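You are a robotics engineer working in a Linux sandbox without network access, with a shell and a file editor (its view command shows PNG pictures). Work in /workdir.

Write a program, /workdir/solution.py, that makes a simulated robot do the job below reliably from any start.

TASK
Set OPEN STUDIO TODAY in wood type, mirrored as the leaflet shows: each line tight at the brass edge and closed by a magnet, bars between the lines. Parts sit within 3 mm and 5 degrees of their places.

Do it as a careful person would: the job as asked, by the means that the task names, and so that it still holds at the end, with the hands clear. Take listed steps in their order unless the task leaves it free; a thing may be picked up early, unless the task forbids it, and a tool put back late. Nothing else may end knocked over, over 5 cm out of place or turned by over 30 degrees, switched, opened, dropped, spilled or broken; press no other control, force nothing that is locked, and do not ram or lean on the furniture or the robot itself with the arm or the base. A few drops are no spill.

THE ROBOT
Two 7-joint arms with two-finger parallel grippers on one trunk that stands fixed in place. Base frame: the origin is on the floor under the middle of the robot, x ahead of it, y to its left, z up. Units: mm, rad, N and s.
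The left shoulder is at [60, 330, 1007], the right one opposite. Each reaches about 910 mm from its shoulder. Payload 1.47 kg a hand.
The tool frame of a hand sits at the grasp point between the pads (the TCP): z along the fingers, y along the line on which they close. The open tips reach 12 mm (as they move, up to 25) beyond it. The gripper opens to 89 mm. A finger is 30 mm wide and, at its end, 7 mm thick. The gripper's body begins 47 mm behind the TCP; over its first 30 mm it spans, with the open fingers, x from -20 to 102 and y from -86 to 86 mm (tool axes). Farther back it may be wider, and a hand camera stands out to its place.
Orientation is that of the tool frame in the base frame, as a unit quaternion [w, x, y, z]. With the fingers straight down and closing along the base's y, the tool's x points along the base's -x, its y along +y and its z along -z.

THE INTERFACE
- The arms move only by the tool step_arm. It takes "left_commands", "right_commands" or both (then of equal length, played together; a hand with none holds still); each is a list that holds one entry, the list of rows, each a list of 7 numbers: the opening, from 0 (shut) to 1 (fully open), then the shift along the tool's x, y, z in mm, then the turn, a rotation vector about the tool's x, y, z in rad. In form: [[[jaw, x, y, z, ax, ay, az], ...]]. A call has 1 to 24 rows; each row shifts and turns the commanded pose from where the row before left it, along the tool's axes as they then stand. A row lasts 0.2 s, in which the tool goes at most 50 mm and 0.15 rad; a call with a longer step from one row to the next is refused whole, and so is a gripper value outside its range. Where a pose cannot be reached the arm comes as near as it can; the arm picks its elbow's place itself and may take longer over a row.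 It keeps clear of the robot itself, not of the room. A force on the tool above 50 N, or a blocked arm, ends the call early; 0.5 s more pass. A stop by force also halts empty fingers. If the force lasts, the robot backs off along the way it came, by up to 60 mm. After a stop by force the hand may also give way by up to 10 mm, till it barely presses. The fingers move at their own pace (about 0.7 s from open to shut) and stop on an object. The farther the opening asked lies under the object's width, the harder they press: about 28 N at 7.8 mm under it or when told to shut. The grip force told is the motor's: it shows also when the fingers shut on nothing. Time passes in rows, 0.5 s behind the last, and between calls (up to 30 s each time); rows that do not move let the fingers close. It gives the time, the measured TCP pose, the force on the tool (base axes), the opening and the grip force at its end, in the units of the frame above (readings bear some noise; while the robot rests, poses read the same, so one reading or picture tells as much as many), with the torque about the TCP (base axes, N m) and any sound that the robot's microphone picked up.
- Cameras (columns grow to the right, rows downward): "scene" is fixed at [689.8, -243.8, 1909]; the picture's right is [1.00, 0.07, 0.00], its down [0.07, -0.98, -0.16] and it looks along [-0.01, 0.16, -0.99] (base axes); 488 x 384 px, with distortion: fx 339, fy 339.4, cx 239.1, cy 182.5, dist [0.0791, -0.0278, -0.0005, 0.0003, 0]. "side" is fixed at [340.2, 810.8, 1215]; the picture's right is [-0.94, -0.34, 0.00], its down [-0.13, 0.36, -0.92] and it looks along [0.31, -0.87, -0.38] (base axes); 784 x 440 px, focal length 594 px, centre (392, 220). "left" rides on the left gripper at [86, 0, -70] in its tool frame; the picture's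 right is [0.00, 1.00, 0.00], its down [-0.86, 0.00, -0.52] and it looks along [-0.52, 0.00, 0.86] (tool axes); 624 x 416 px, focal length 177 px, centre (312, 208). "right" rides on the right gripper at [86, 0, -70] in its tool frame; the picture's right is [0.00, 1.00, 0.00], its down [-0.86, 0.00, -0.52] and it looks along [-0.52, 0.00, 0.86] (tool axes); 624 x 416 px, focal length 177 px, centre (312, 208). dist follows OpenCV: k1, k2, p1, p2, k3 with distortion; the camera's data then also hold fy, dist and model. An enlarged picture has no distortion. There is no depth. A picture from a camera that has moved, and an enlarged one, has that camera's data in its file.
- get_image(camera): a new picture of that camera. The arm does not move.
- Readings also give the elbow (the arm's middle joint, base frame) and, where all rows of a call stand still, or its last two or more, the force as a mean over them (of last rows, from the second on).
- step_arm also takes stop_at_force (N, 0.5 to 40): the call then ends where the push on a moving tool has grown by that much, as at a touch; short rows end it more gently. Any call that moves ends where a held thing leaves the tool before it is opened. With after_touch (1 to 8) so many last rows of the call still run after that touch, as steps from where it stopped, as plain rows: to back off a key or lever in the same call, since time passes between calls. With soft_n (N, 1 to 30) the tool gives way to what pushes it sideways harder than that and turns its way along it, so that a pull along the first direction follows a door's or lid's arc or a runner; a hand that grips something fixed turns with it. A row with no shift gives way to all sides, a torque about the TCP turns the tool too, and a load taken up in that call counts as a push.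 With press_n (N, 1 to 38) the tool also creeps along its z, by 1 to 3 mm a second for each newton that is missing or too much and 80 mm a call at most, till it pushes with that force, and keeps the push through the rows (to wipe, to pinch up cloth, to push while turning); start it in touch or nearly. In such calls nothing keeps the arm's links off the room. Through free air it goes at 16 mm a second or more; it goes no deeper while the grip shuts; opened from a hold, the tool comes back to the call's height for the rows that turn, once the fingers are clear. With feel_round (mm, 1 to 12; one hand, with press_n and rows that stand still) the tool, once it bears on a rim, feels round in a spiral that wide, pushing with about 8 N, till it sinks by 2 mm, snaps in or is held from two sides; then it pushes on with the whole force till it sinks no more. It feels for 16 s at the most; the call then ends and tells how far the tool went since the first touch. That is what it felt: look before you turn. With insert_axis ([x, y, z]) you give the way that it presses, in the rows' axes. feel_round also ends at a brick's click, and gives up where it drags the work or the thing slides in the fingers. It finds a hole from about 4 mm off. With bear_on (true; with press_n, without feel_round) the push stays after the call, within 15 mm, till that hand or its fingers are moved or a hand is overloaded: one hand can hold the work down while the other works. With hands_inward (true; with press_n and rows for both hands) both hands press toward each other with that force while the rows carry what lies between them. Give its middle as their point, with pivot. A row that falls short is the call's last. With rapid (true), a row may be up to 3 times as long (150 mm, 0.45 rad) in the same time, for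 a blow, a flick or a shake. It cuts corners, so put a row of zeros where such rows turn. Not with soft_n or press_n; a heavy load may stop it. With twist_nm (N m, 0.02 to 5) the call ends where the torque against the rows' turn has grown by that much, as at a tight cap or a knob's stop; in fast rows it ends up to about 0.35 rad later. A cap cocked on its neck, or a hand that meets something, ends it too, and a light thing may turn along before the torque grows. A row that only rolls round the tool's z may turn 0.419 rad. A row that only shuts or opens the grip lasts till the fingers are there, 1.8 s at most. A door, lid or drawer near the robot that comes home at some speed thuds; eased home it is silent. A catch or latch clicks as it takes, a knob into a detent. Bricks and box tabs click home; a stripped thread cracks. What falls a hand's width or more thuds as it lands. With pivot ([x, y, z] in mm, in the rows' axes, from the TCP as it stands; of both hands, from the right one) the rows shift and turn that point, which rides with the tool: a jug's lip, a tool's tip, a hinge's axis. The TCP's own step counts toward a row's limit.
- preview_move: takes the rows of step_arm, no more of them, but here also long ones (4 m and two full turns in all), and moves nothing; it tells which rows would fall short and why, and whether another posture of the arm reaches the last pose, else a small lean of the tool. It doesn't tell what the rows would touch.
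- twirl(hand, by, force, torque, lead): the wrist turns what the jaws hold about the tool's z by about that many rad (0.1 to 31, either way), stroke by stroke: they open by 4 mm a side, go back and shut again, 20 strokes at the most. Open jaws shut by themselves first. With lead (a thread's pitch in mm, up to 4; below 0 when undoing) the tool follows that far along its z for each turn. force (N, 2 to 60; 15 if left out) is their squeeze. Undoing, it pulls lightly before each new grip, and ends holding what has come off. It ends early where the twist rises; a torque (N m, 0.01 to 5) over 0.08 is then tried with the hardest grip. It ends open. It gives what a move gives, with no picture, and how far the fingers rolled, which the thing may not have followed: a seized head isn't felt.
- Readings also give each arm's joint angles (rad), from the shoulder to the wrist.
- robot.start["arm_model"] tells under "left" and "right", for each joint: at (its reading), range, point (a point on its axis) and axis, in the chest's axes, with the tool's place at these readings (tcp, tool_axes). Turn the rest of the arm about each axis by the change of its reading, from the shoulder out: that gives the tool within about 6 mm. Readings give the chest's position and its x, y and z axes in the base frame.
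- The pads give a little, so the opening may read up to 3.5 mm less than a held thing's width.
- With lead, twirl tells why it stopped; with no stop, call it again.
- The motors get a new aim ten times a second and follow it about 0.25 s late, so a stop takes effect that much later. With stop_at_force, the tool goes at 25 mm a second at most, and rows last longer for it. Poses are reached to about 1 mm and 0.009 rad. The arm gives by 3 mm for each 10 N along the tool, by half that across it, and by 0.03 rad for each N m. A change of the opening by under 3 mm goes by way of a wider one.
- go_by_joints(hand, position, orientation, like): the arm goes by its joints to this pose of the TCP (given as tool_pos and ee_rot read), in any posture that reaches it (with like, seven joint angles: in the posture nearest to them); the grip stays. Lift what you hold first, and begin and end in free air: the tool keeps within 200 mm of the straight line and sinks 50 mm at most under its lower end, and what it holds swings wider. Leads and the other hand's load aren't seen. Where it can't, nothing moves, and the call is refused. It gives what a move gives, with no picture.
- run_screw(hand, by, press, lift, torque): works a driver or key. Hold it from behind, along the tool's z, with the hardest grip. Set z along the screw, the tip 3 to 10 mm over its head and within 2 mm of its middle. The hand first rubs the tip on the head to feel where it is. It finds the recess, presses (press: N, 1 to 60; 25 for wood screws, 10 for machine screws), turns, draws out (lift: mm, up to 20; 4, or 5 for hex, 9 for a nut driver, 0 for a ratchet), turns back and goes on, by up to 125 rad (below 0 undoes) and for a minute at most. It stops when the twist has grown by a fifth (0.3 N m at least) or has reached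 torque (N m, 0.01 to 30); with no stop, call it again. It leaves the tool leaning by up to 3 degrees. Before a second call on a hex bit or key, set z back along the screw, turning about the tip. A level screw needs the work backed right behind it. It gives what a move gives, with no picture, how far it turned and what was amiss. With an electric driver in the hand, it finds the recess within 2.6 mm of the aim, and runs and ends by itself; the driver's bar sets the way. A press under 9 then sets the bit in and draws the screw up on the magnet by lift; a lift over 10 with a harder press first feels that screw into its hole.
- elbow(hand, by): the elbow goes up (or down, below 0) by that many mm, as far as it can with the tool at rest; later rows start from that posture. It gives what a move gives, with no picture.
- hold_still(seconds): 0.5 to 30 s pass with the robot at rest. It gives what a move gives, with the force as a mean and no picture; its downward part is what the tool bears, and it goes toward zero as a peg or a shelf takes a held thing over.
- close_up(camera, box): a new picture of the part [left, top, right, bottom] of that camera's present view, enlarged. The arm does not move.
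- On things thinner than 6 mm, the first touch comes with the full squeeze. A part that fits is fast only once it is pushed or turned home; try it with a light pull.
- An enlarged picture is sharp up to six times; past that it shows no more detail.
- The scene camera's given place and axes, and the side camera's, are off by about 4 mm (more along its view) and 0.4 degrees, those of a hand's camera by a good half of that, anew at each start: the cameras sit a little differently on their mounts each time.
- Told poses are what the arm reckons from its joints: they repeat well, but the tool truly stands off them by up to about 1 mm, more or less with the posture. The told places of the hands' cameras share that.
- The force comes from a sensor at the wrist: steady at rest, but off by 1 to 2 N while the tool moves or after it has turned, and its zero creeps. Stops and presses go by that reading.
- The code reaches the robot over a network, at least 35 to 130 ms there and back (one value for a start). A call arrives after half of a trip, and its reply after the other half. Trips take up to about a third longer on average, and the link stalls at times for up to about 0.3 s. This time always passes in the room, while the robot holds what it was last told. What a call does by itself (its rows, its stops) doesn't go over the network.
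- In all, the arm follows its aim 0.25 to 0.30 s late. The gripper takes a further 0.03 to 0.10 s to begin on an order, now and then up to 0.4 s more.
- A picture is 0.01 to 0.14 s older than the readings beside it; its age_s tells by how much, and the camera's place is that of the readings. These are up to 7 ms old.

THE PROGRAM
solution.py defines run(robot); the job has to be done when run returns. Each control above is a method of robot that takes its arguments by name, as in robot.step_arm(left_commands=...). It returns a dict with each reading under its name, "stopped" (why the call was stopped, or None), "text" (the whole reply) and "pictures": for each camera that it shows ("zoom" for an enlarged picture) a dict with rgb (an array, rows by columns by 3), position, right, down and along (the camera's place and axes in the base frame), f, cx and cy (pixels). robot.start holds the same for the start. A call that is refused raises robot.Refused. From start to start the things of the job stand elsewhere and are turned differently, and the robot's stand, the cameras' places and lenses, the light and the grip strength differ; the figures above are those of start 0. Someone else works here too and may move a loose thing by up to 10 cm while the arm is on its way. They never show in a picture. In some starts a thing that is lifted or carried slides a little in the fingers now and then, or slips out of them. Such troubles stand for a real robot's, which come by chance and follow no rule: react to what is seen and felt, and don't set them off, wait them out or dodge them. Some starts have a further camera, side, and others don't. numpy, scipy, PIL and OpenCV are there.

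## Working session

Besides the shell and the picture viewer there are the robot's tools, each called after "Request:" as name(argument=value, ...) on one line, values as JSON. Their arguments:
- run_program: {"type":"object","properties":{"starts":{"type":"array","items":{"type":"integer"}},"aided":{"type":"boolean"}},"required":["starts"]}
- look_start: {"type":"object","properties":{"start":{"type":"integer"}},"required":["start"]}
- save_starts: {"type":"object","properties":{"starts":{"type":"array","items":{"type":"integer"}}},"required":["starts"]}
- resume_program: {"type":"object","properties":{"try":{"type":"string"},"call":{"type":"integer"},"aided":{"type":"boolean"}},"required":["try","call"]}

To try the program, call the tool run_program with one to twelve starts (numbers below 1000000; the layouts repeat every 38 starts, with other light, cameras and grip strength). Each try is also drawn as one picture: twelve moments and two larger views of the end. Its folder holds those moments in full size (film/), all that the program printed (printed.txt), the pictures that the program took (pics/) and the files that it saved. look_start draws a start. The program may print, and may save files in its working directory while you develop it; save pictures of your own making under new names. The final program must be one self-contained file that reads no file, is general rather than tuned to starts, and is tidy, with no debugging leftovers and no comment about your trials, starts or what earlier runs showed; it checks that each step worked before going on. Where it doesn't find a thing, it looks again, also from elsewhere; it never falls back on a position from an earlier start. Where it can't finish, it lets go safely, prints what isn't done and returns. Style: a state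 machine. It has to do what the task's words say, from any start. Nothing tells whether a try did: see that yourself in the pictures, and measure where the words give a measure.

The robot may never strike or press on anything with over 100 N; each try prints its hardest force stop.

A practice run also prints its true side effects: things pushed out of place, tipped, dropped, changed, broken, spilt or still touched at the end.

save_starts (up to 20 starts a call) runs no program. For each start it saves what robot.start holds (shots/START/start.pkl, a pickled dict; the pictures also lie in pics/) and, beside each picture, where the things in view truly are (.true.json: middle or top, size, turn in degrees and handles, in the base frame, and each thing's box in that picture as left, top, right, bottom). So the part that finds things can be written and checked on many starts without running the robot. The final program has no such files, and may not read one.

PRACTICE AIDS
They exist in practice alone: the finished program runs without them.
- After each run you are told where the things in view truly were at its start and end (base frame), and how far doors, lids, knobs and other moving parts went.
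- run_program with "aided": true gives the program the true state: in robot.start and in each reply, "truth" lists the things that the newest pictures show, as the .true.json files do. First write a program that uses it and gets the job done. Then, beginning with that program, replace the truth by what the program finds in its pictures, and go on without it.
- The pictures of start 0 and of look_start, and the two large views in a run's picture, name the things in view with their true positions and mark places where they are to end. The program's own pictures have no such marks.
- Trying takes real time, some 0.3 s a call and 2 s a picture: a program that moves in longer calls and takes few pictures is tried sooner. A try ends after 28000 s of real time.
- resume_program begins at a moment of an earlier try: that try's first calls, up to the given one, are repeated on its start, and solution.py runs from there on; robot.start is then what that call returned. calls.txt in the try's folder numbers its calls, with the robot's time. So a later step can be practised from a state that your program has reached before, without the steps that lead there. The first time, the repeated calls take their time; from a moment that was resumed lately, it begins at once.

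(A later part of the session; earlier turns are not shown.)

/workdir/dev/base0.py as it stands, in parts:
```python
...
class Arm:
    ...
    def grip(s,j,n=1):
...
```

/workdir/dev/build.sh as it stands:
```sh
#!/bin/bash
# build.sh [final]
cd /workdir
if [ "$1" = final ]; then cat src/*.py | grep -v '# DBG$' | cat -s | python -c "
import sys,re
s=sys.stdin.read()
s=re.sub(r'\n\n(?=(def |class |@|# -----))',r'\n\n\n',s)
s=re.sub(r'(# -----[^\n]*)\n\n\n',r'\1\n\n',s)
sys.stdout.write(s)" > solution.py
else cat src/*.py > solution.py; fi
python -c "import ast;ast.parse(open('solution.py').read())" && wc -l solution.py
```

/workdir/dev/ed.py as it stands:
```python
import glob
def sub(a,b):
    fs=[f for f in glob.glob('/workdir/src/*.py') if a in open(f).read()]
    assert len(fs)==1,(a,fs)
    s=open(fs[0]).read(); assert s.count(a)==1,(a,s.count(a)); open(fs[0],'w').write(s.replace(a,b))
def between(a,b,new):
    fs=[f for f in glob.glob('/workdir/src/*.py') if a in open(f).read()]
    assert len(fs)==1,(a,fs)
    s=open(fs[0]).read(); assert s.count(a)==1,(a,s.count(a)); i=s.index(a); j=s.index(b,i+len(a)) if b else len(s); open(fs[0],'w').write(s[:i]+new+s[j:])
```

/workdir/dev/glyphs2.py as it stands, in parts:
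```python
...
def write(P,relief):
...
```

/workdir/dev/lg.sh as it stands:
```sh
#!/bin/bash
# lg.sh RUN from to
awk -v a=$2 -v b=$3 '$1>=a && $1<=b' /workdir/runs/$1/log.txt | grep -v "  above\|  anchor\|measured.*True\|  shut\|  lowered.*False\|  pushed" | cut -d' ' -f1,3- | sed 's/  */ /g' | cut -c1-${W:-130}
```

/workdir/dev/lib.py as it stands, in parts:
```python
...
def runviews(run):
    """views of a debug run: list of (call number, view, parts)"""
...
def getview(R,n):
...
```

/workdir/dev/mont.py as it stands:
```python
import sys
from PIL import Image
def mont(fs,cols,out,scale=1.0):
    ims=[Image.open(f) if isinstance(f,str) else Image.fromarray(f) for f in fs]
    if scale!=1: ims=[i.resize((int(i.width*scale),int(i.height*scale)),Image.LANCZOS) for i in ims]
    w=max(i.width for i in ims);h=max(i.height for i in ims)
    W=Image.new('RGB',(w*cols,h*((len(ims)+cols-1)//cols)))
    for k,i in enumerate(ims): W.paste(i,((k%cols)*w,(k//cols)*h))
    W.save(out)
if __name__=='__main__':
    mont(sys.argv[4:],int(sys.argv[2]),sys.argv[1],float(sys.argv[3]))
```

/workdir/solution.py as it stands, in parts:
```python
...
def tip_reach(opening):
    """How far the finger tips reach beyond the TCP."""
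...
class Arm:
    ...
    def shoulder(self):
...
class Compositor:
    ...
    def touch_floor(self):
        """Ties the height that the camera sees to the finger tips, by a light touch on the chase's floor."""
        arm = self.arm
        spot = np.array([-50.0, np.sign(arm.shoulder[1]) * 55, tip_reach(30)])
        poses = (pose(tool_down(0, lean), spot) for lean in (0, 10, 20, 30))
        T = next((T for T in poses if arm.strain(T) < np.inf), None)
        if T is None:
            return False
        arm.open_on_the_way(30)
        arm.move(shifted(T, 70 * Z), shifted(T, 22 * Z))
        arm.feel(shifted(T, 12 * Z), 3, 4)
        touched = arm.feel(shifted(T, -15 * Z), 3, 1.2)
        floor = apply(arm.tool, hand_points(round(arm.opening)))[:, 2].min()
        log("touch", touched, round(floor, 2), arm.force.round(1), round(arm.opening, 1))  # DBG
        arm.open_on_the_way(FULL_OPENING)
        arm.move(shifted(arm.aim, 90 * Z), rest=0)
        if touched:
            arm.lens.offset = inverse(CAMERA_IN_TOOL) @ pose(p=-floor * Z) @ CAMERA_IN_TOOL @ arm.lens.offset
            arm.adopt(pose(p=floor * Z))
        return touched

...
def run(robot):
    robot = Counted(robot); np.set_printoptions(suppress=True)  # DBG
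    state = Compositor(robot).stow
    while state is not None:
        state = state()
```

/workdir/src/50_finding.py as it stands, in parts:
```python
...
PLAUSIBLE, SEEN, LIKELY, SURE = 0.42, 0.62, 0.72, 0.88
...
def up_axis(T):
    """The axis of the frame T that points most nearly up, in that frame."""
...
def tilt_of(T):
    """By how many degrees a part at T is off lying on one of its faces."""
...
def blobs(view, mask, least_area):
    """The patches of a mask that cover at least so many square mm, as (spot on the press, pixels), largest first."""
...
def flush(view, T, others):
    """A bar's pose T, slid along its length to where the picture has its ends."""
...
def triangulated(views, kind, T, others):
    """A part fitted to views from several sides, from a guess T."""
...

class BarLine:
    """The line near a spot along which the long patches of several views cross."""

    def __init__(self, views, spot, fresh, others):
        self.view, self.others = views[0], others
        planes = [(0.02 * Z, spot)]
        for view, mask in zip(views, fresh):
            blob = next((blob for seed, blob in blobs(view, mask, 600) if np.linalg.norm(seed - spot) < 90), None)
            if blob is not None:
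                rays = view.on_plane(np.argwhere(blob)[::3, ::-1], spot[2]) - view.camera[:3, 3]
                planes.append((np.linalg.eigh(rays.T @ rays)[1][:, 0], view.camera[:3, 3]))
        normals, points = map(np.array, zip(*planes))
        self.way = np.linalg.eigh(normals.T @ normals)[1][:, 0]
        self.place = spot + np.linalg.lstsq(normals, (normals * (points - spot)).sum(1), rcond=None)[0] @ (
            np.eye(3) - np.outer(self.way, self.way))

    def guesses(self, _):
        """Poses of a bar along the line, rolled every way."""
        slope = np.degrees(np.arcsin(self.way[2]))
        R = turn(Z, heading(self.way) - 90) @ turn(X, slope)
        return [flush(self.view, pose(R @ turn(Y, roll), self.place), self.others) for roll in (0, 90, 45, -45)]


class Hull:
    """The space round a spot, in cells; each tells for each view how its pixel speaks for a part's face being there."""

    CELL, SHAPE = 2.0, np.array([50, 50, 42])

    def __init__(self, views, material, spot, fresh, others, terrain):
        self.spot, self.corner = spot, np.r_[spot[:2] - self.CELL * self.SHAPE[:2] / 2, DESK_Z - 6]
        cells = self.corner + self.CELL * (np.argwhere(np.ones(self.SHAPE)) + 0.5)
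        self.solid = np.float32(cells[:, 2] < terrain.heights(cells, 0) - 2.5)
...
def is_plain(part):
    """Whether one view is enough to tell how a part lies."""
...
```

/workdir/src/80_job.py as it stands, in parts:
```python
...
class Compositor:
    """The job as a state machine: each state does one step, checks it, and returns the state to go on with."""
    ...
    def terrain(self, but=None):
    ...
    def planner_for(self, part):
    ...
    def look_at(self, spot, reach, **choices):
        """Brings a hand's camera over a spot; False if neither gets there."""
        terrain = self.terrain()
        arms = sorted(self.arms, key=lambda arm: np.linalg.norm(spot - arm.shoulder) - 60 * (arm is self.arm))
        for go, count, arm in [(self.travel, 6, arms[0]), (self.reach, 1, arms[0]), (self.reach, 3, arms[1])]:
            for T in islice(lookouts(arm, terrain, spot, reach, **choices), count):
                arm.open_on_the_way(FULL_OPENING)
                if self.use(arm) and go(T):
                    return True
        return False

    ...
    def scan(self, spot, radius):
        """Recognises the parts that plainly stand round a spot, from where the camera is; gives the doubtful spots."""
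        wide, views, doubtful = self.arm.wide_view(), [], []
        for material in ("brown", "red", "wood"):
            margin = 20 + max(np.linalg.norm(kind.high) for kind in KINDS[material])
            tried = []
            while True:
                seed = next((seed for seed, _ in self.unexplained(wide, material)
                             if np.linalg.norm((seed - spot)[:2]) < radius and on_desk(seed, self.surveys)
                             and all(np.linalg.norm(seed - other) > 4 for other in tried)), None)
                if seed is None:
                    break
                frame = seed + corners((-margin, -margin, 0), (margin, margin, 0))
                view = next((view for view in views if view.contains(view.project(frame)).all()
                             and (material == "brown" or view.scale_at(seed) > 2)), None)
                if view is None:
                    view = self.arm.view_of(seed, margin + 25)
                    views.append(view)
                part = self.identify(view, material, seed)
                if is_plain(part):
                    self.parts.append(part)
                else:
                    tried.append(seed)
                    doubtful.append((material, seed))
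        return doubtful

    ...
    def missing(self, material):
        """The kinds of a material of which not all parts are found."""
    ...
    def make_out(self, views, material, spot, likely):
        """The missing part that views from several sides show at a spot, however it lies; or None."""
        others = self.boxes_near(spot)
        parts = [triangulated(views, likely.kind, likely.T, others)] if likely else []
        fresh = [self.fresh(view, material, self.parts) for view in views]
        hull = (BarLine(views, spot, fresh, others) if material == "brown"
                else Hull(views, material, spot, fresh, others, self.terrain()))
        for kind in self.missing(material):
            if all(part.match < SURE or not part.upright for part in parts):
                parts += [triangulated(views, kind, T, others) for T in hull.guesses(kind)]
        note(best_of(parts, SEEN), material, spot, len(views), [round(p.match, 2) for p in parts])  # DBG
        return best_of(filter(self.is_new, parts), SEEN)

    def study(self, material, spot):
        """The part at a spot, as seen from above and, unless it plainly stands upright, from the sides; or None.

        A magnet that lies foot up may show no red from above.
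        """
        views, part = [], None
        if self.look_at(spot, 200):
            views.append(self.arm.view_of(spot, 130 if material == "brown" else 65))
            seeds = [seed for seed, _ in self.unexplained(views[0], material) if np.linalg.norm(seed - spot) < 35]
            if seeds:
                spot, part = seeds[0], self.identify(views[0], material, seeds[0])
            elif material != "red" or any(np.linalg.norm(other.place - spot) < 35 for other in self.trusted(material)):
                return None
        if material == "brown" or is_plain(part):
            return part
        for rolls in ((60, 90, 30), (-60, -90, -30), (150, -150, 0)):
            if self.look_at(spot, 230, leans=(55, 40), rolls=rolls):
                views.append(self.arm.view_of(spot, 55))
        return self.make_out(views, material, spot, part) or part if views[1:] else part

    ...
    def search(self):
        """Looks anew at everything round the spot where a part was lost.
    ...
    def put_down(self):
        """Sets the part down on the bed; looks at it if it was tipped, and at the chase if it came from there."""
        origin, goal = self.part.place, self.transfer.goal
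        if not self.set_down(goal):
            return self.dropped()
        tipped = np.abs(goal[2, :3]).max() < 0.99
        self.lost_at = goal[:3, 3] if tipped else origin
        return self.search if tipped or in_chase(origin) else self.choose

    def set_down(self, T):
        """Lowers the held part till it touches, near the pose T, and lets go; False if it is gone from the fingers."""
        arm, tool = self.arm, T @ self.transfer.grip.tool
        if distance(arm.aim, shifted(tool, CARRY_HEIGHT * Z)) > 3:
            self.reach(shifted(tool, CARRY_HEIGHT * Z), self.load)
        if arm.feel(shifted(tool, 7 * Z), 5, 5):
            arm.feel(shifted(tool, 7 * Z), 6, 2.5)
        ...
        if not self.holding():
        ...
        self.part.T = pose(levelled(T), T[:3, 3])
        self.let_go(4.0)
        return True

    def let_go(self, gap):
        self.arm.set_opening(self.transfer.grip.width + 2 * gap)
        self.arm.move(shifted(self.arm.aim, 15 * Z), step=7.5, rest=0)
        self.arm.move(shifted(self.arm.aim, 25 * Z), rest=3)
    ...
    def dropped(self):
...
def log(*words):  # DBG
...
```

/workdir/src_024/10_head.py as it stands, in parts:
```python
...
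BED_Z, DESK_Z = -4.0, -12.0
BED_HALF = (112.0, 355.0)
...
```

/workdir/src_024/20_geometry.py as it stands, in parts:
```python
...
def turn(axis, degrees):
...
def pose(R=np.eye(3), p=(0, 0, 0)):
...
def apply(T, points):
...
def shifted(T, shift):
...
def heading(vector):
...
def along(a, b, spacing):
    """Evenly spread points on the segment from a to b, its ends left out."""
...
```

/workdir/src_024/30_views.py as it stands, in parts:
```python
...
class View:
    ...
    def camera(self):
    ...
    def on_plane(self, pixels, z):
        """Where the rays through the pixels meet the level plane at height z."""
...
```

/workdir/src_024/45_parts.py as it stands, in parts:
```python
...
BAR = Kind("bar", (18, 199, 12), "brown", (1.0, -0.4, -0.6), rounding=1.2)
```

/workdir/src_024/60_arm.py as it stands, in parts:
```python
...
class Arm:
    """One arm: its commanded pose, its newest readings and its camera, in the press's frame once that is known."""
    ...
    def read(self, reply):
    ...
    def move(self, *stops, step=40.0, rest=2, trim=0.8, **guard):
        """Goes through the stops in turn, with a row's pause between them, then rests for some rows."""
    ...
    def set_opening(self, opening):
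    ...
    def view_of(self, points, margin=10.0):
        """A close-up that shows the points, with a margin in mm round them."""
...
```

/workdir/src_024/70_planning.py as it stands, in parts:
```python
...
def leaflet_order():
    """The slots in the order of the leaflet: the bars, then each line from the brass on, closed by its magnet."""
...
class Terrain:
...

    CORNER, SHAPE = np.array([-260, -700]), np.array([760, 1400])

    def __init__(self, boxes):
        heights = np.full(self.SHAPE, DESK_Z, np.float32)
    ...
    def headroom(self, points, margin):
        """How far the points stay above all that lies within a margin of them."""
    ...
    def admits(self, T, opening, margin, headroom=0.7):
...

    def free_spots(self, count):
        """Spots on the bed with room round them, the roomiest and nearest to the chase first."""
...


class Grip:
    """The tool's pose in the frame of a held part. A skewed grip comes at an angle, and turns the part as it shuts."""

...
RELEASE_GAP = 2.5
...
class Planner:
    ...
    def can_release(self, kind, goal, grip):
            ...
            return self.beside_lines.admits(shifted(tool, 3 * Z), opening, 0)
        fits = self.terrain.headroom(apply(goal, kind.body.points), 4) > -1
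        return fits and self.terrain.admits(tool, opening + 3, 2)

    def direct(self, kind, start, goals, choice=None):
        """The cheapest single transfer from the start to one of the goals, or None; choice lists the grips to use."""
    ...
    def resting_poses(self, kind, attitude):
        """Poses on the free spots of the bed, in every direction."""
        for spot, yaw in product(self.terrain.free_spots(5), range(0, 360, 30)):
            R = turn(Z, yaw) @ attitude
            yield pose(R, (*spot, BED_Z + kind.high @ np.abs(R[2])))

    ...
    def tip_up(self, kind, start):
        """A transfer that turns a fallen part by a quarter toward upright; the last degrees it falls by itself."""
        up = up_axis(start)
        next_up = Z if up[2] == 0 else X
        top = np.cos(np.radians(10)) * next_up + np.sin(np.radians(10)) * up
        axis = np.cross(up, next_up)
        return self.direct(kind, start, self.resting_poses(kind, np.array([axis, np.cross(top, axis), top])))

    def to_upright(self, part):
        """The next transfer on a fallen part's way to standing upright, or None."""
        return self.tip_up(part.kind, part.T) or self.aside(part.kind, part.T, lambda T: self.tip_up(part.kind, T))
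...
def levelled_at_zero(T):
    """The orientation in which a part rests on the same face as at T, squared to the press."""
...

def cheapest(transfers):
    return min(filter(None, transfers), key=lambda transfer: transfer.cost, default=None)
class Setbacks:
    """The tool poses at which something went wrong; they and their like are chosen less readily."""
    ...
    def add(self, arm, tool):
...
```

```bash
cd /workdir; cat > /tmp/e1.py <<'EOF'
exec(open('dev/ed.py').read())
between('class BarLine:', 'class Hull:', '''def bar_guesses_across(views, spot, fresh, others):
    """Poses of a bar, rolled every way, along the line near a spot that the long patches of all the views share."""
    normals, offsets = [0.02 * Z], [0.0]
    for view, mask in zip(views, fresh):
        blob = next((blob for seed, blob in blobs(view, mask, 600) if np.linalg.norm(seed - spot) < 90), None)
        if blob is not None:
            rays = view.on_plane(np.argwhere(blob)[::3, ::-1], spot[2]) - view.camera[:3, 3]
            normals.append(np.linalg.eigh(rays.T @ rays)[1][:, 0])
            offsets.append(normals[-1] @ (view.camera[:3, 3] - spot))
    way = np.linalg.svd(normals)[2][-1]
    place = spot + np.linalg.lstsq(normals + [way], offsets + [0.0], rcond=None)[0]
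    R = turn(Z, heading(way) - 90) @ turn(X, np.degrees(np.arcsin(way[2])))
    return [flush(views[0], pose(R @ turn(Y, roll), place), others) for roll in (0, 90, 45, -45)]


''')
sub('''        hull = (BarLine(views, spot, fresh, others) if material == "brown"
                else Hull(views, material, spot, fresh, others, self.terrain()))
        for kind in self.missing(material):
            if all(part.match < SURE or not part.upright for part in parts):
                parts += [triangulated(views, kind, T, others) for T in hull.guesses(kind)]
''','''        hull = None if material == "brown" else Hull(views, material, spot, fresh, others, self.terrain())
        for kind in self.missing(material):
            if all(part.match < SURE or not part.upright for part in parts):
                guesses = hull.guesses(kind) if hull else bar_guesses_across(views, spot, fresh, others)
                parts += [triangulated(views, kind, T, others) for T in guesses]
''')
sub('''        views, part = [], None
        if self.look_at(spot, 200):
            views.append(self.arm.view_of(spot, 130 if material == "brown" else 65))
''','''        views, part, margin = [], None, 120 if material == "brown" else 55
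        if self.look_at(spot, 200):
            views.append(self.arm.view_of(spot, margin + 10))
''')
sub('''        if material == "brown" or is_plain(part):
''','''        if is_plain(part):
''')
sub('''                views.append(self.arm.view_of(spot, 55))
''','''                views.append(self.arm.view_of(spot, margin))
''')
between('    def free_spots(self, count):','class Grip:','''    def room(self, points):
        """How far each point is from the nearest thing that stands higher than the bed."""
        room = cv2.distanceTransform(np.uint8(self.widened[0] <= BED_Z), cv2.DIST_L2, 5)
        return room[tuple(np.moveaxis(np.round(points - self.CORNER).astype(int), -1, 0))]

    def free_spots(self, count):
        """Spots on the bed with room round them, the roomiest and nearest to the chase first."""
        room, spots = self.room(self.GRID), []
        for k in np.argsort(np.abs(self.GRID) @ [0.01, 0.03] - np.minimum(room, 46)):
            if room[k] > 30 and all(np.linalg.norm(self.GRID[k] - spot) > 55 for spot in spots):
                spots.append(self.GRID[k])
        return spots[:count]

    def free_lanes(self, count):
        """Places on the bed with room for a bar, as (spot, heading), the roomiest first."""
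        yaws, lanes = np.arange(0, 180, 10), []
        lines = np.array([along(-way, way, 8) for way in (turn(Z, yaw)[:2, 1] * BAR.high[1] for yaw in yaws - 90)])
        room = self.room(self.GRID[:, None, None] + lines).min(-1)
        for k, j in zip(*np.unravel_index(np.argsort(-room, None)[:np.sum(room > 14)], room.shape)):
            if len(lanes) < count and all(np.linalg.norm(self.GRID[k] - spot) > 25 for spot, _ in lanes):
                lanes.append((self.GRID[k], yaws[j]))
        return [(spot, yaw + flip) for spot, yaw in lanes for flip in (0, 180)]


''')
sub('''    CORNER, SHAPE = np.array([-260, -700]), np.array([760, 1400])
''','''    CORNER, SHAPE = np.array([-260, -700]), np.array([760, 1400])
    GRID = np.array(list(product(range(-80, 81, 10), range(-320, 321, 10))))
''')
sub('''        for spot, yaw in product(self.terrain.free_spots(5), range(0, 360, 30)):
            R = turn(Z, yaw) @ attitude
''','''        terrain = self.terrain
        for spot, yaw in terrain.free_lanes(12) if kind is BAR else product(terrain.free_spots(5), range(0, 360, 30)):
            R = turn(Z, yaw - heading(attitude[:, 1]) * (kind is BAR)) @ attitude
''')
sub('''        """A transfer that turns a fallen part by a quarter toward upright; the last degrees it falls by itself."""
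        up = up_axis(start)
''','''        """A transfer that turns a fallen part by a quarter toward upright; the last degrees it falls by itself.

        A bar on its narrow edge is set down aslant, to be pushed over.
        """
        up = up_axis(start)
        if kind is BAR and up[0]:
            attitudes = [levelled_at_zero(start) @ turn(Y, slant) for slant in (25, -25)]
            return cheapest(self.direct(kind, start, self.resting_poses(kind, R)) for R in attitudes)
''')
sub('''        fits = self.terrain.headroom(apply(goal, kind.body.points), 4) > -1
        return fits and self.terrain.admits(tool, opening + 3, 2)
''','''        push = toppling_push(kind, goal)
        fits = all(self.terrain.headroom(apply(T, kind.body.points), 4) > -1 for T in (goal, shifted(goal, push / 2)))
        return fits and all(self.terrain.admits(T, opening + 3, 2) for T in (tool, shifted(tool, push)))
''')
sub('''def cheapest(transfers):''','''def toppling_push(kind, T):
    """The shift of the opened fingers that pushes over a bar which is held aslant on its narrow edge; else none."""
    slant = T[:3, :3] @ up_axis(T) * [1, 1, 0]
    return 22 * slant / np.linalg.norm(slant) if kind is BAR and tilt_of(T) > 20 else np.zeros(3)


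def cheapest(transfers):''')
sub('''        if not self.set_down(goal):
            return self.dropped()
''','''        if not self.set_down(goal, toppling_push(self.part.kind, goal)):
            return self.dropped()
''')
sub('''    def set_down(self, T):''','''    def set_down(self, T, push=0 * Z):''')
sub('''        self.let_go(4.0)
        return True

    def let_go(self, gap):
        self.arm.set_opening(self.transfer.grip.width + 2 * gap)
''','''        self.let_go(RELEASE_GAP if push.any() else 4.0, push)
        return True

    def let_go(self, gap, push=0 * Z):
        self.arm.set_opening(self.transfer.grip.width + 2 * gap)
        self.arm.move(shifted(self.arm.aim, push), step=3, rest=0, stop_at_force=8)
''')
EOF
python /tmp/e1.py; sed -i 's/^    b=BarLine.*$//' dev/t22.py; python dev/t22.py
cat > dev/t23.py <<'EOF'
exec(open('dev/lib.py').read())
import time
R=runviews('/workdir/runs/024_start66')
globals()['note']=lambda *a: None
ns=[127,139,244,288]; ns=[max(k for k in R if k<=n) for n in ns]
vs=[getview(R,n)[0] for n in ns]; parts=getview(R,max(k for k in R if k<=190))[1]
print(len(parts))
J=Compositor.__new__(Compositor); J.parts=parts; J.leaflet=[]; J.surveys=0; J.slots=leaflet_order(); J.setbacks=Setbacks()
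p=J.make_out(vs,'brown',np.array([-20,33,6.]),None); print(p,p.T,tilt_of(p.T))
J.parts.append(p)
print(open('/workdir/runs/024_start66/log.txt').read().split('\n')[0])
import re
c=[float(x) for x in re.search(r'\[(.*?)\]',[l for l in open('/workdir/runs/024_start66/log.txt') if 'press' in l][-1]).group(1).split()]
arms=[]
for side in ('right','left'):
    a=Arm.__new__(Arm); a.side=side; a.base=pose(p=-np.array([c[0],c[1],762])); arms.append(a)
J.arms=arms; J.arm=arms[1]; J.slot=J.slots[1]
P=J.planner_for(p); t=time.time(); print(P.terrain.free_lanes(12)[::2], time.time()-t)
for m in (P.to_upright,P.extract):
    t=time.time(); tr=m(p); print(m.__name__, time.time()-t, tr and (tr.cost,tr.arm.side,tr.gap,tr.goal,tr.grip.tool,toppling_push(BAR,tr.goal)))
EOF
python dev/t23.py
```

```text
[127, 139, 244, 288] [[15.0, 19.0, 201.0], [41.0, 181.0, 294.0], [43.0, -235.0, 298.0], [144.0, -265.0, 297.0]]
  -> bar at (-16, 37) (np.float64(0.92), array([-16.4,  36.9,  16.2]), array([-1.  ,  0.08, -0.04]), 70) (4, [np.float64(0.45), np.float64(0.92), np.float64(0.3), np.float64(0.28)])
[165, 139, 244, 190] [[13.0, 65.0, 205.0], [41.0, 181.0, 294.0], [43.0, -235.0, 298.0], [142.0, 212.0, 294.0]]
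  -> bar at (-17, 37) (np.float64(0.96), array([-16.7,  36.6,  16.2]), array([-1.  ,  0.07, -0.04]), 70) (4, [np.float64(0.41), np.float64(0.96), np.float64(0.3), np.float64(0.26)])
[127, 232, 336] [[15.0, 19.0, 201.0], [42.0, 239.0, 293.0], [45.0, -293.0, 297.0]]
  -> bar at (-16, 37) (np.float64(0.93), array([-16.3,  36.8,  15.6]), array([-1.  , -0.07,  0.02]), -110) (3, [np.float64(0.35), np.float64(0.93), np.float64(0.28), np.float64(0.39)])
[168, 275, 288, 139] [[194.0, -217.0, 206.0], [143.0, 269.0, 293.0], [144.0, -265.0, 297.0], [41.0, 181.0, 294.0]]
  -> bar at (-16, 37) (np.float64(0.93), array([-16.3,  37.2,  16. ]), array([-1.  ,  0.07, -0.04]), 70) (4, [np.float64(0.31), np.float64(0.93), np.float64(0.37), np.float64(0.23)])
[127, 244] [[15.0, 19.0, 201.0], [43.0, -235.0, 298.0]]
  -> bar at (-17, 39) (np.float64(0.82), array([-17.4,  39.1,  11.8]), array([-0.98, -0.1 ,  0.15]), -110) (2, [np.float64(0.43), np.float64(0.82), np.float64(0.33), np.float64(0.39)])
10
bar at (-16, 37) [[ -0.011   0.339   0.941 -16.448]
 [  0.084   0.938  -0.337  36.913]
 [ -0.996   0.075  -0.039  16.214]
 [  0.      0.      0.      1.   ]] 4.861677389183495
4   10   swung right [-2.426, 0.895, 2.3, 2.253, -0.625, 1.58, 1.321]
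[(array([ -80, -320]), np.int64(150)), (array([ -50, -320]), np.int64(150)), (array([ 80, 320]), np.int64(110)), (array([ -80, -290]), np.int64(150)), (array([ 80, 290]), np.int64(110)), (array([ -20, -320]), np.int64(150)), (array([ 80, 260]), np.int64(100)), (array([-80, 320]), np.int64(40)), (array([ -50, -290]), np.int64(150)), (array([  10, -320]), np.int64(150)), (array([ 50, 320]), np.int64(110)), (array([ -20, -260]), np.int64(60))] 0.07307648658752441
to_upright 0.4732227325439453 (np.float64(1.0), 'left', 7.0, array([[ -0.397,  -0.342,   0.852,  80.   ],
       [ -0.145,   0.94 ,   0.31 , 320.   ],
       [ -0.906,   0.   ,  -0.423,   6.692],
       [  0.   ,   0.   ,   0.   ,   1.   ]]), array([[  0.   ,   0.   ,   1.   , -26.327],
       [  1.   ,   0.   ,   0.   ,  -0.   ],
       [  0.   ,   1.   ,   0.   ,  -0.   ],
       [  0.   ,   0.   ,   0.   ,   1.   ]]), array([20.673,  7.524,  0.   ]))
extract 1.4690577983856201 (np.float64(3.171716664383988), 'right', 7.0, array([[   0.   ,    0.866,   -0.5  ,  -80.   ],
       [   0.   ,   -0.5  ,   -0.866, -320.   ],
       [  -1.   ,    0.   ,    0.   ,    5.   ],
       [   0.   ,    0.   ,    0.   ,    1.   ]]), array([[  0.   ,   0.   ,   1.   , -17.027],
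       [  1.   ,   0.   ,  -0.   , -21.   ],
       [  0.   ,   1.   ,   0.   ,   0.   ],
       [  0.   ,   0.   ,   0.   ,   1.   ]]), array([0., 0., 0.]))
```

```bash
cd /workdir; cat > /tmp/e1.py <<'EOF'
exec(open('dev/ed.py').read())
between('    def free_lanes(self, count):','class Grip:','''    def free_lanes(self, count):
        """Places on the bed with room for a bar, as (spot, heading), the roomiest and nearest to the chase first."""
        yaws, lanes = np.arange(0, 180, 10), []
        halves = [turn(Z, yaw)[:2, 0] * BAR.high[1] for yaw in yaws]
        points = self.GRID[:, None, None] + np.array([along(-half, half, 8) for half in halves])
        room = (self.room(points) * np.all(np.abs(points) < np.add(BED_HALF, 20), -1)).min(-1)
        order = np.argsort((np.abs(self.GRID) @ [0.01, 0.03])[:, None] - np.minimum(room, 40), None)
        for k, j in zip(*np.unravel_index(order[room.flat[order] > 14], room.shape)):
            if len(lanes) < count and all(np.linalg.norm(self.GRID[k] - spot) > 25 for spot, _ in lanes):
                lanes.append((self.GRID[k], yaws[j]))
        return [(spot, yaw + flip) for spot, yaw in lanes for flip in (0, 180)]


''')
EOF
python /tmp/e1.py; sed -i 's/k<=190/k<=225/' dev/t23.py; python dev/t23.py; grep -n "survey:" runs/024_start66/log.txt | head -3; sed -n 110,118p runs/024_start66/calls.txt
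```

```text
3
bar at (-16, 37) [[ -0.011   0.339   0.941 -16.439]
 [  0.084   0.938  -0.337  36.922]
 [ -0.996   0.075  -0.039  16.196]
 [  0.      0.      0.      1.   ]] 4.850314375994813
4   10   swung right [-2.426, 0.895, 2.3, 2.253, -0.625, 1.58, 1.321]
[(array([  0, 150]), np.int64(0)), (array([-30, 150]), np.int64(0)), (array([ 30, 150]), np.int64(0)), (array([  0, 180]), np.int64(170)), (array([-30, 180]), np.int64(160)), (array([ 30, 180]), np.int64(20)), (array([  0, 210]), np.int64(0)), (array([  20, -210]), np.int64(40)), (array([-50, 200]), np.int64(40)), (array([  50, -200]), np.int64(40)), (array([ 50, 200]), np.int64(140)), (array([ 30, 220]), np.int64(140))] 0.08878231048583984
to_upright 0.7542917728424072 (np.float64(1.0), 'left', 7.0, array([[ -0.   ,  -1.   ,   0.   ,   0.   ],
       [ -0.423,   0.   ,   0.906, 150.   ],
       [ -0.906,   0.   ,  -0.423,   6.692],
       [  0.   ,   0.   ,   0.   ,   1.   ]]), array([[  0.   ,   0.   ,   1.   , -26.327],
       [ -1.   ,   0.   ,   0.   ,   0.   ],
       [  0.   ,  -1.   ,   0.   ,  -0.   ],
       [  0.   ,   0.   ,   0.   ,   1.   ]]), array([ 0., 22.,  0.]))
extract 1.9443469047546387 (np.float64(3.171594044950081), 'left', 7.0, array([[  0.,   1.,   0.,   0.],
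       [  0.,   0.,  -1., 150.],
       [ -1.,   0.,   0.,   5.],
       [  0.,   0.,   0.,   1.]]), array([[  0.   ,   0.   ,   1.   , -17.027],
       [  1.   ,   0.   ,  -0.   ,  -6.   ],
       [  0.   ,   1.   ,   0.   ,   0.   ],
       [  0.   ,   0.   ,   0.   ,   1.   ]]), array([0., 0., 0.]))
28:79  148 survey: ['A', 'D', 'D', 'E', 'I', 'N', 'O', 'O', 'O', 'P', 'S', 'T', 'U', 'Y', 'bar', 'bar', 'magnet', 'magnet', 'magnet']
67:171  281 survey: ['A', 'D', 'D', 'E', 'I', 'N', 'O', 'O', 'O', 'P', 'T', 'U', 'Y', 'bar', 'magnet', 'magnet', 'magnet']
90:218  347 survey: ['A', 'D', 'D', 'E', 'I', 'N', 'O', 'O', 'O', 'P', 'S', 'T', 'T', 'U', 'Y', 'bar', 'magnet', 'magnet', 'magnet']
110 164.9 s step_arm
111 166.3 s step_arm
112 167.4 s step_arm
113 167.5 s preview_move
114 171.1 s step_arm
115 172.2 s step_arm
116 173.0 s step_arm
117 173.1 s preview_move
118 177.5 s step_arm
```

```bash
cd /workdir; dev/build.sh; python - <<'EOF'
s=open('solution.py').read()
a='spot = np.array([-50.0, np.sign(arm.shoulder[1]) * 55, tip_reach(30)])'
assert a in s
s=s.replace(a,'spot = np.array([-59.0 * np.sign(arm.shoulder[1]), np.sign(arm.shoulder[1]) * 55, tip_reach(30)])')
open('solution.py','w').write(s)
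EOF
```

```text
2367 solution.py
```

Request:
resume_program(try="024_start66", call=116)

```text
start 66: the program crashed; ended at 184 s after 6 calls; force stops 0; side effects: none; picture: runs/025_start66/film.png
truly, at the start (base frame, mm): spacing bar middle [527.0, -152.0, 764.0], turned 0.0 degrees; spacing bar middle [527.0, 142.0, 764.0], turned 0.0 degrees; letter o block middle [520.0, 274.0, 770.0], turned 169.0 degrees; letter p block middle [678.0, -341.0, 762.0], turned 74.0 degrees; letter e block middle [481.0, 395.0, 762.0], turned -119.0 degrees; letter n block middle [434.0, -373.0, 768.0], turned 165.0 degrees; red block magnet middle [609.0, 388.0, 761.0], turned 87.0 degrees; letter s block middle [683.0, -161.0, 762.0], turned 2.0 degrees; letter t block middle [684.0, -84.0, 762.0], turned -15.0 degrees; letter u block middle [587.0, -268.0, 770.0], turned 36.0 degrees; letter d block middle [540.0, 188.0, 770.0], turned 123.0 degrees; letter i block middle [616.0, -401.0, 762.0], turned -54.0 degrees; letter o block middle [576.0, 293.0, 770.0], turned -125.0 degrees; red block magnet middle [599.0, -326.0, 769.0], turned -90.0 degrees; letter t block middle [710.0, -24.0, 762.0], turned 102.0 degrees; letter o block middle [699.0, -219.0, 762.0], turned 9.0 degrees
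truly, at the end (base frame, mm): spacing bar middle [557.0, -5.0, 768.0], turned 90.0 degrees; spacing bar middle [511.0, 31.0, 778.0], turned 70.0 degrees; letter o block middle [520.0, 274.0, 770.0], turned 169.0 degrees; letter p block middle [678.0, -341.0, 762.0], turned 74.0 degrees; letter e block middle [481.0, 395.0, 762.0], turned -119.0 degrees; letter n block middle [434.0, -374.0, 768.0], turned 165.0 degrees; red block magnet middle [609.0, 388.0, 761.0], turned 87.0 degrees; letter s block middle [683.0, -161.0, 762.0], turned 2.0 degrees; letter t block middle [684.0, -84.0, 762.0], turned -15.0 degrees; letter u block middle [587.0, -268.0, 770.0], turned 36.0 degrees; letter d block middle [540.0, 188.0, 770.0], turned 123.0 degrees; letter i block middle [616.0, -401.0, 762.0], turned -54.0 degrees; letter o block middle [576.0, 293.0, 770.0], turned -125.0 degrees; red block magnet middle [599.0, -326.0, 769.0], turned -90.0 degrees; letter t block middle [710.0, -24.0, 762.0], turned 102.0 degrees; letter o block middle [699.0, -219.0, 762.0], turned 9.0 degrees
Traceback (most recent call last):
  File "solution.py", line 2367, in run
    state = state()
  File "solution.py", line 1912, in find_press
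    for x, y in self.overviews:
                ^^^^^^^^^^^^^^
  File "solution.py", line 1929, in places_to_look
    for guess in chase_guesses(self.arms[0].scene_view(), WORK_HEIGHT, 2):
                               ~~~~~~~~~~~~~~~~~~~~~~~^^
  File "solution.py", line 1224, in scene_view
    size = np.array(self.robot.start["pictures"]["scene"]["rgb"].shape[1::-1])
                    ~~~~~~~~~~~~~~~~~~~~~~~~~~~~^^^^^^^^^
KeyError: 'scene'
```

```bash
cd /workdir; cat > dev/resume_patch.py <<'EOF'
s=open('solution.py').read()
a='spot = np.array([-50.0, np.sign(arm.shoulder[1]) * 55, tip_reach(30)])'
assert a in s
s=s.replace(a,'spot = np.array([-59.0 * np.sign(arm.shoulder[1]), np.sign(arm.shoulder[1]) * 55, tip_reach(30)])')
a='    state = Compositor(robot).stow'
s=s.replace(a,'    robot.start["pictures"] = {c: robot.get_image(camera=c)["pictures"][c] for c in ("scene", "left", "right")}\n'+a)
open('solution.py','w').write(s)
EOF
dev/build.sh; python dev/resume_patch.py
```

```text
2367 solution.py
```

Request:
resume_program(try="024_start66", call=116)

```text
start 66: the program ran to its end; ended at 3273 s after 2380 calls; force stops 0; side effects: none; picture: runs/026_start66/film.png
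truly, at the start (base frame, mm): spacing bar middle [527.0, -152.0, 764.0], turned 0.0 degrees; spacing bar middle [527.0, 142.0, 764.0], turned 0.0 degrees; letter o block middle [520.0, 274.0, 770.0], turned 169.0 degrees; letter p block middle [678.0, -341.0, 762.0], turned 74.0 degrees; letter e block middle [481.0, 395.0, 762.0], turned -119.0 degrees; letter n block middle [434.0, -373.0, 768.0], turned 165.0 degrees; red block magnet middle [609.0, 388.0, 761.0], turned 87.0 degrees; letter s block middle [683.0, -161.0, 762.0], turned 2.0 degrees; letter t block middle [684.0, -84.0, 762.0], turned -15.0 degrees; letter u block middle [587.0, -268.0, 770.0], turned 36.0 degrees; letter d block middle [540.0, 188.0, 770.0], turned 123.0 degrees; letter i block middle [616.0, -401.0, 762.0], turned -54.0 degrees; letter o block middle [576.0, 293.0, 770.0], turned -125.0 degrees; red block magnet middle [599.0, -326.0, 769.0], turned -90.0 degrees; letter t block middle [710.0, -24.0, 762.0], turned 102.0 degrees; letter o block middle [699.0, -219.0, 762.0], turned 9.0 degrees
truly, at the end (base frame, mm): spacing bar middle [557.0, -6.0, 768.0], turned 90.0 degrees; spacing bar middle [498.0, -6.0, 768.0], turned 90.0 degrees; letter o block middle [469.0, -65.0, 774.0], turned 90.0 degrees; letter p block middle [586.0, -61.0, 774.0], turned -90.0 degrees; letter e block middle [586.0, -40.0, 774.0], turned -90.0 degrees; letter n block middle [587.0, -16.0, 774.0], turned -90.0 degrees; red block magnet middle [469.0, 38.0, 773.0], turned -90.0 degrees; letter s block middle [528.0, -88.0, 774.0], turned -90.0 degrees; letter t block middle [527.0, -66.0, 774.0], turned -90.0 degrees; letter u block middle [527.0, -42.0, 774.0], turned -90.0 degrees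; letter d block middle [527.0, -16.0, 774.0], turned -90.0 degrees; letter i block middle [528.0, 3.0, 774.0], turned -90.0 degrees; letter o block middle [586.0, -86.0, 774.0], turned 90.0 degrees; red block magnet middle [587.0, 10.0, 773.0], turned 90.0 degrees; letter t block middle [468.0, -88.0, 774.0], turned -90.0 degrees; letter o block middle [527.0, 22.0, 774.0], turned 90.0 degrees
Trying again for the T of TODAY: the part is not where it was.
Trying again for the U of STUDIO: the fingers met something.
Trying again for the U of STUDIO: the fingers met something.
Trying again for the T of STUDIO: the part is not where it was.
Trying again for the I of STUDIO: the part is not where it was.
Trying again for the I of STUDIO: the part left the fingers.
Trying again for the D of STUDIO: the part is not where it was.
All three lines are set and closed.
```

```bash
cd /workdir; W=170 dev/lg.sh 026_start66 0 260; wc -l runs/026_start66/log.txt
```

```text
6 6 swung right [-2.417, 0.897, 2.295, 2.248, -0.627, 1.587, 1.318]
9 14 swung left [-2.428, 0.897, 2.3, 2.255, -0.625, 1.58, 1.319]
14 27 press 530.700177136683 -199.49062445452142 [ 525.9 -196.5 759.8] 0.22 756
15 28 press 530.700177136683 -199.49062445452142 [525.7 -4.3 760.7] 0.79 710
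25 49 lens right [-1.3 0.9 -0.2] [-2.4 0.5 1.6] [ 2. -1.2 -1.1] [ 0.8 -0.1 -0.6] 0.82 [0.93 1.02 1.06]
28 60 touch True 1.2 [-0.2 -0. 0.4] 29.5
42 94 lens left [-3.9 0.7 1.3] [ 1.1 -0.2 -4.7] [ 0.8 -0.9 0.7] [ 0.5 -0.5 1.9] 0.86 [0.89 1.02 1.11]
45 103 touch True -0.45 [ 0.2 0.1 -0.1] 29.2
49 108 leaflet ((np.float64(118.0), np.float64(32.0), -12.0), (np.float64(130.0), np.float64(500.0), 3.0))
53 112 nothing brown [ 30. -27. 6.] 1 
54 113 nothing brown [-24. 21. 6.] 1 
55 116 nothing wood [ 30. -24. 6.] 1 
56 118 nothing wood [-26. 18. 6.] 1 
57 120 found O at (49, 298) 0.93 z 7.5 yaw 55 [-0. -0. 1.] 1 
58 122 found O at (-7, 279) 0.97 z 7.5 yaw 169 [ 0. -0. 1.] 1 
62 127 found magnet at (81, 393) 1.0 z -1.0 yaw 87 [ 0. -0. 1.] 1 
63 128 found D at (13, 193) 0.91 z 7.5 yaw 123 [ 0. -0. 1.] 1 
64 130 found E at (-46, 399) 0.91 z -0.5 yaw -120 [ 0. -0. 1.] 1 
70 138 found bar at (29, -0) 0.72 z 6.0 yaw -180 [0. 0. 1.] 1 
71 139 found magnet at (72, -320) 0.99 z 7.0 yaw 90 [ 0. -0. 1.] 1 
72 140 found magnet at (0, -320) 0.97 z 7.0 yaw 90 [0. 0. 1.] 1 
73 142 nothing wood [30. 11. 6.] 1 
74 144 found T at (156, -78) 1.0 z -0.5 yaw -15 [0. 0. 1.] 1 
75 146 found P at (151, -335) 1.0 z -0.5 yaw 74 [0. 0. 1.] 1 
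76 148 found O at (171, -214) 1.0 z -0.5 yaw 9 [ 0. -0. 1.] 1 
77 150 found S at (156, -156) 1.0 z -0.5 yaw 2 [-0. -0. 1.] 1 
78 152 found U at (60, -263) 0.99 z 7.5 yaw 36 [-0. 0. 1.] 1 
79 154 found A at (-66, -201) 0.97 z 7.5 yaw -134 [-0. 0. 1.] 1 
83 159 found N at (-92, -368) 0.99 z 6.3 yaw -14 [-0.09 0.28 0.96] 1 
92 169 found bar at (29, 0) 0.84 z 6.0 yaw -0 [0. 0. 1.] 1 
102 188 found bar at (30, 0) 0.88 z 6.0 yaw 0 [-0.1 0. 0.99] 4 [np.float64(0.88), np.float64(0.0), np.float64(0.01), np.float64(0.02), np.float64(0.0)]
105 194 survey: ['A', 'D', 'E', 'N', 'O', 'O', 'O', 'P', 'S', 'T', 'U', 'bar', 'magnet', 'magnet', 'magnet']
105 195 a bar <- bar at (30, 0) right cost 2.1 gap 7.0 to [ 20. -210. 2.] lean 6 skew 0 w 18.0 [0. 0. 1.]
108 200 hover 0.94 [-0.5 0.1 -0. ] 0.1 z 5.9
116 217 down [0.9 0.5 0.7] [-0. 0.1 -0.1]
127 231 nothing brown [-11. 60. 6.] 1 
128 232 found T at (183, -19) 1.0 z -0.5 yaw 102 [-0. 0. 1.] 1 
129 235 nothing wood [-13. 61. 6.] 1 
134 244 nothing brown [-21. 32. 6.] 1 
144 260 found bar at (-16, 36) 0.83 z 15.4 yaw 87 [-1. -0.08 0.02] 4 [np.float64(0.33), np.float64(0.83), np.float64(0.45), np.float64(0.44)]
144 261 a bar <- bar at (-16, 36) left cost 1.0 gap 7.0 to [-80. 230. 7.] lean 5 skew 0 w 12.0 [-0.9 0. -0.4]
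147 269 hover 0.82 [0.1 0.2 0. ] 0.0 z 15.4
152 277 preview left hand would fall short: row 4, 5, 6, 7, 8 (row 4: joint 6, 7 at its end (1 is at the shoulder); short by 6.0 mm and 0.175 rad; another posture of the 
156 286 swing refused left [-2.541, -0.902, 1.189, 1.895, -2.325, -1.653, 2.899]
157 287 preview left hand would fall short: row 1, 2, 3 (row 1: joint 6, 7 at its end (1 is at the shoulder); short by 135.0 mm and 0.367 rad; another posture of the arm 
158 287 swing refused left [-2.541, -0.902, 1.189, 1.895, -2.325, -1.653, 2.899]
159 287 preview left hand would fall short: row 1, 2, 3 (row 1: joint 6, 7 at its end (1 is at the shoulder); short by 135.0 mm and 0.367 rad; another posture of the arm 
164 304 down [0. 0.1 2. ] [-0.2 -0.2 0.9]
171 314 found O at (-7, 279) 0.87 z 7.5 yaw 169 [ 0. -0. 1.] 1 
174 319 found O at (-7, 279) 0.86 z 7.5 yaw 169 [0. 0. 1.] 1 
175 320 preview left hand would fall short: row 2 (row 2: joint 2, 6, 7 at its end (1 is at the shoulder); short by 60.0 mm and 0.559 rad; another posture of the arm reac
176 321 preview left hand would fall short: row 2, 3 (row 2: joint 6, 7 at its end (1 is at the shoulder); short by 49.0 mm and 0.506 rad; another posture of the arm reac
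180 326 preview left hand would fall short: row 1, 2, 3 (row 1: the arm would meet the robot's body; short by 52.0 mm and 0.401 rad; another posture of the arm reaches th
181 326 preview left hand would fall short: row 3 (row 3: joint 1, 6 at its end (1 is at the shoulder); short by 46.0 mm and 0.401 rad; another posture of the arm reaches
182 326 preview left hand would fall short: row 1, 2 (row 1: the arm would meet the robot's body; short by 61.0 mm and 0.436 rad; another posture of the arm reaches the l
183 327 preview left hand would fall short: row 1, 2, 3 (row 1: the arm would meet the robot's body; short by 40.0 mm and 0.332 rad; another posture of the arm reaches th
184 327 preview left hand would fall short: row 3 (row 3: joint 1, 6 at its end (1 is at the shoulder); short by 19.0 mm and 0.157 rad; another posture of the arm reaches
185 328 preview left hand would fall short: row 1, 2 (row 1: the arm would meet the robot's body; short by 55.0 mm and 0.419 rad; another posture of the arm reaches the l
186 328 preview left hand would fall short: row 1, 2, 3 (row 1: the arm would meet the robot's body; short by 52.0 mm and 0.401 rad; another posture of the arm reaches th
189 335 swung left [-2.426, 0.899, 2.297, 2.253, -0.621, 1.581, 1.316]
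197 353 found O at (-6, 279) 0.96 z 7.5 yaw 169 [-0. -0. 1.] 4 [np.float64(0.96)]
202 363 a bar <- bar at (-16, 37) left cost 1.0 gap 7.0 to [-20. 150. 7.] lean 0 skew 0 w 12.0 [-0.9 0. -0.4]
205 367 hover 0.88 [-0.7 -0.4 0. ] 0.2 z 15.4
213 381 down [-0.3 0.8 4.2] [0.2 0.2 0.8]
225 395 nothing brown [ 27. 146. 6.] 1 
226 396 nothing wood [ 2. 145. 6.] 1 
227 398 found O at (-7, 278) 0.95 z 7.5 yaw 169 [-0. 0. 1.] 1 
230 401 nothing brown [ 12. 146. 6.] 1 
238 413 preview left hand would fall short: row 2 (row 2: joint 3, 5, 7 at its end (1 is at the shoulder); short by 5.0 mm and 0.035 rad; another posture of the arm reach
239 414 preview left hand would fall short: row 2 (row 2: joint 3, 5, 7 at its end (1 is at the shoulder); short by 5.0 mm and 0.035 rad; another posture of the arm reach
243 420 swung left [-2.423, 0.895, 2.297, 2.248, -0.621, 1.583, 1.319]
246 424 found bar at (-20, 145) 0.82 z 5.0 yaw -90 [-1. 0. -0.] 4 [np.float64(0.28), np.float64(0.82), np.float64(0.45), np.float64(0.18)]
249 427 a bar <- bar at (20, -210) right cost 0.0 gap 7.0 to [29. 0. 6.] lean 0 skew 0 w 18.0 [0. 0. 1.]
254 434 hover 0.83 [ 0.6 0.1 -0. ] 0.0 z 2.0
1300 runs/026_start66/log.txt
```

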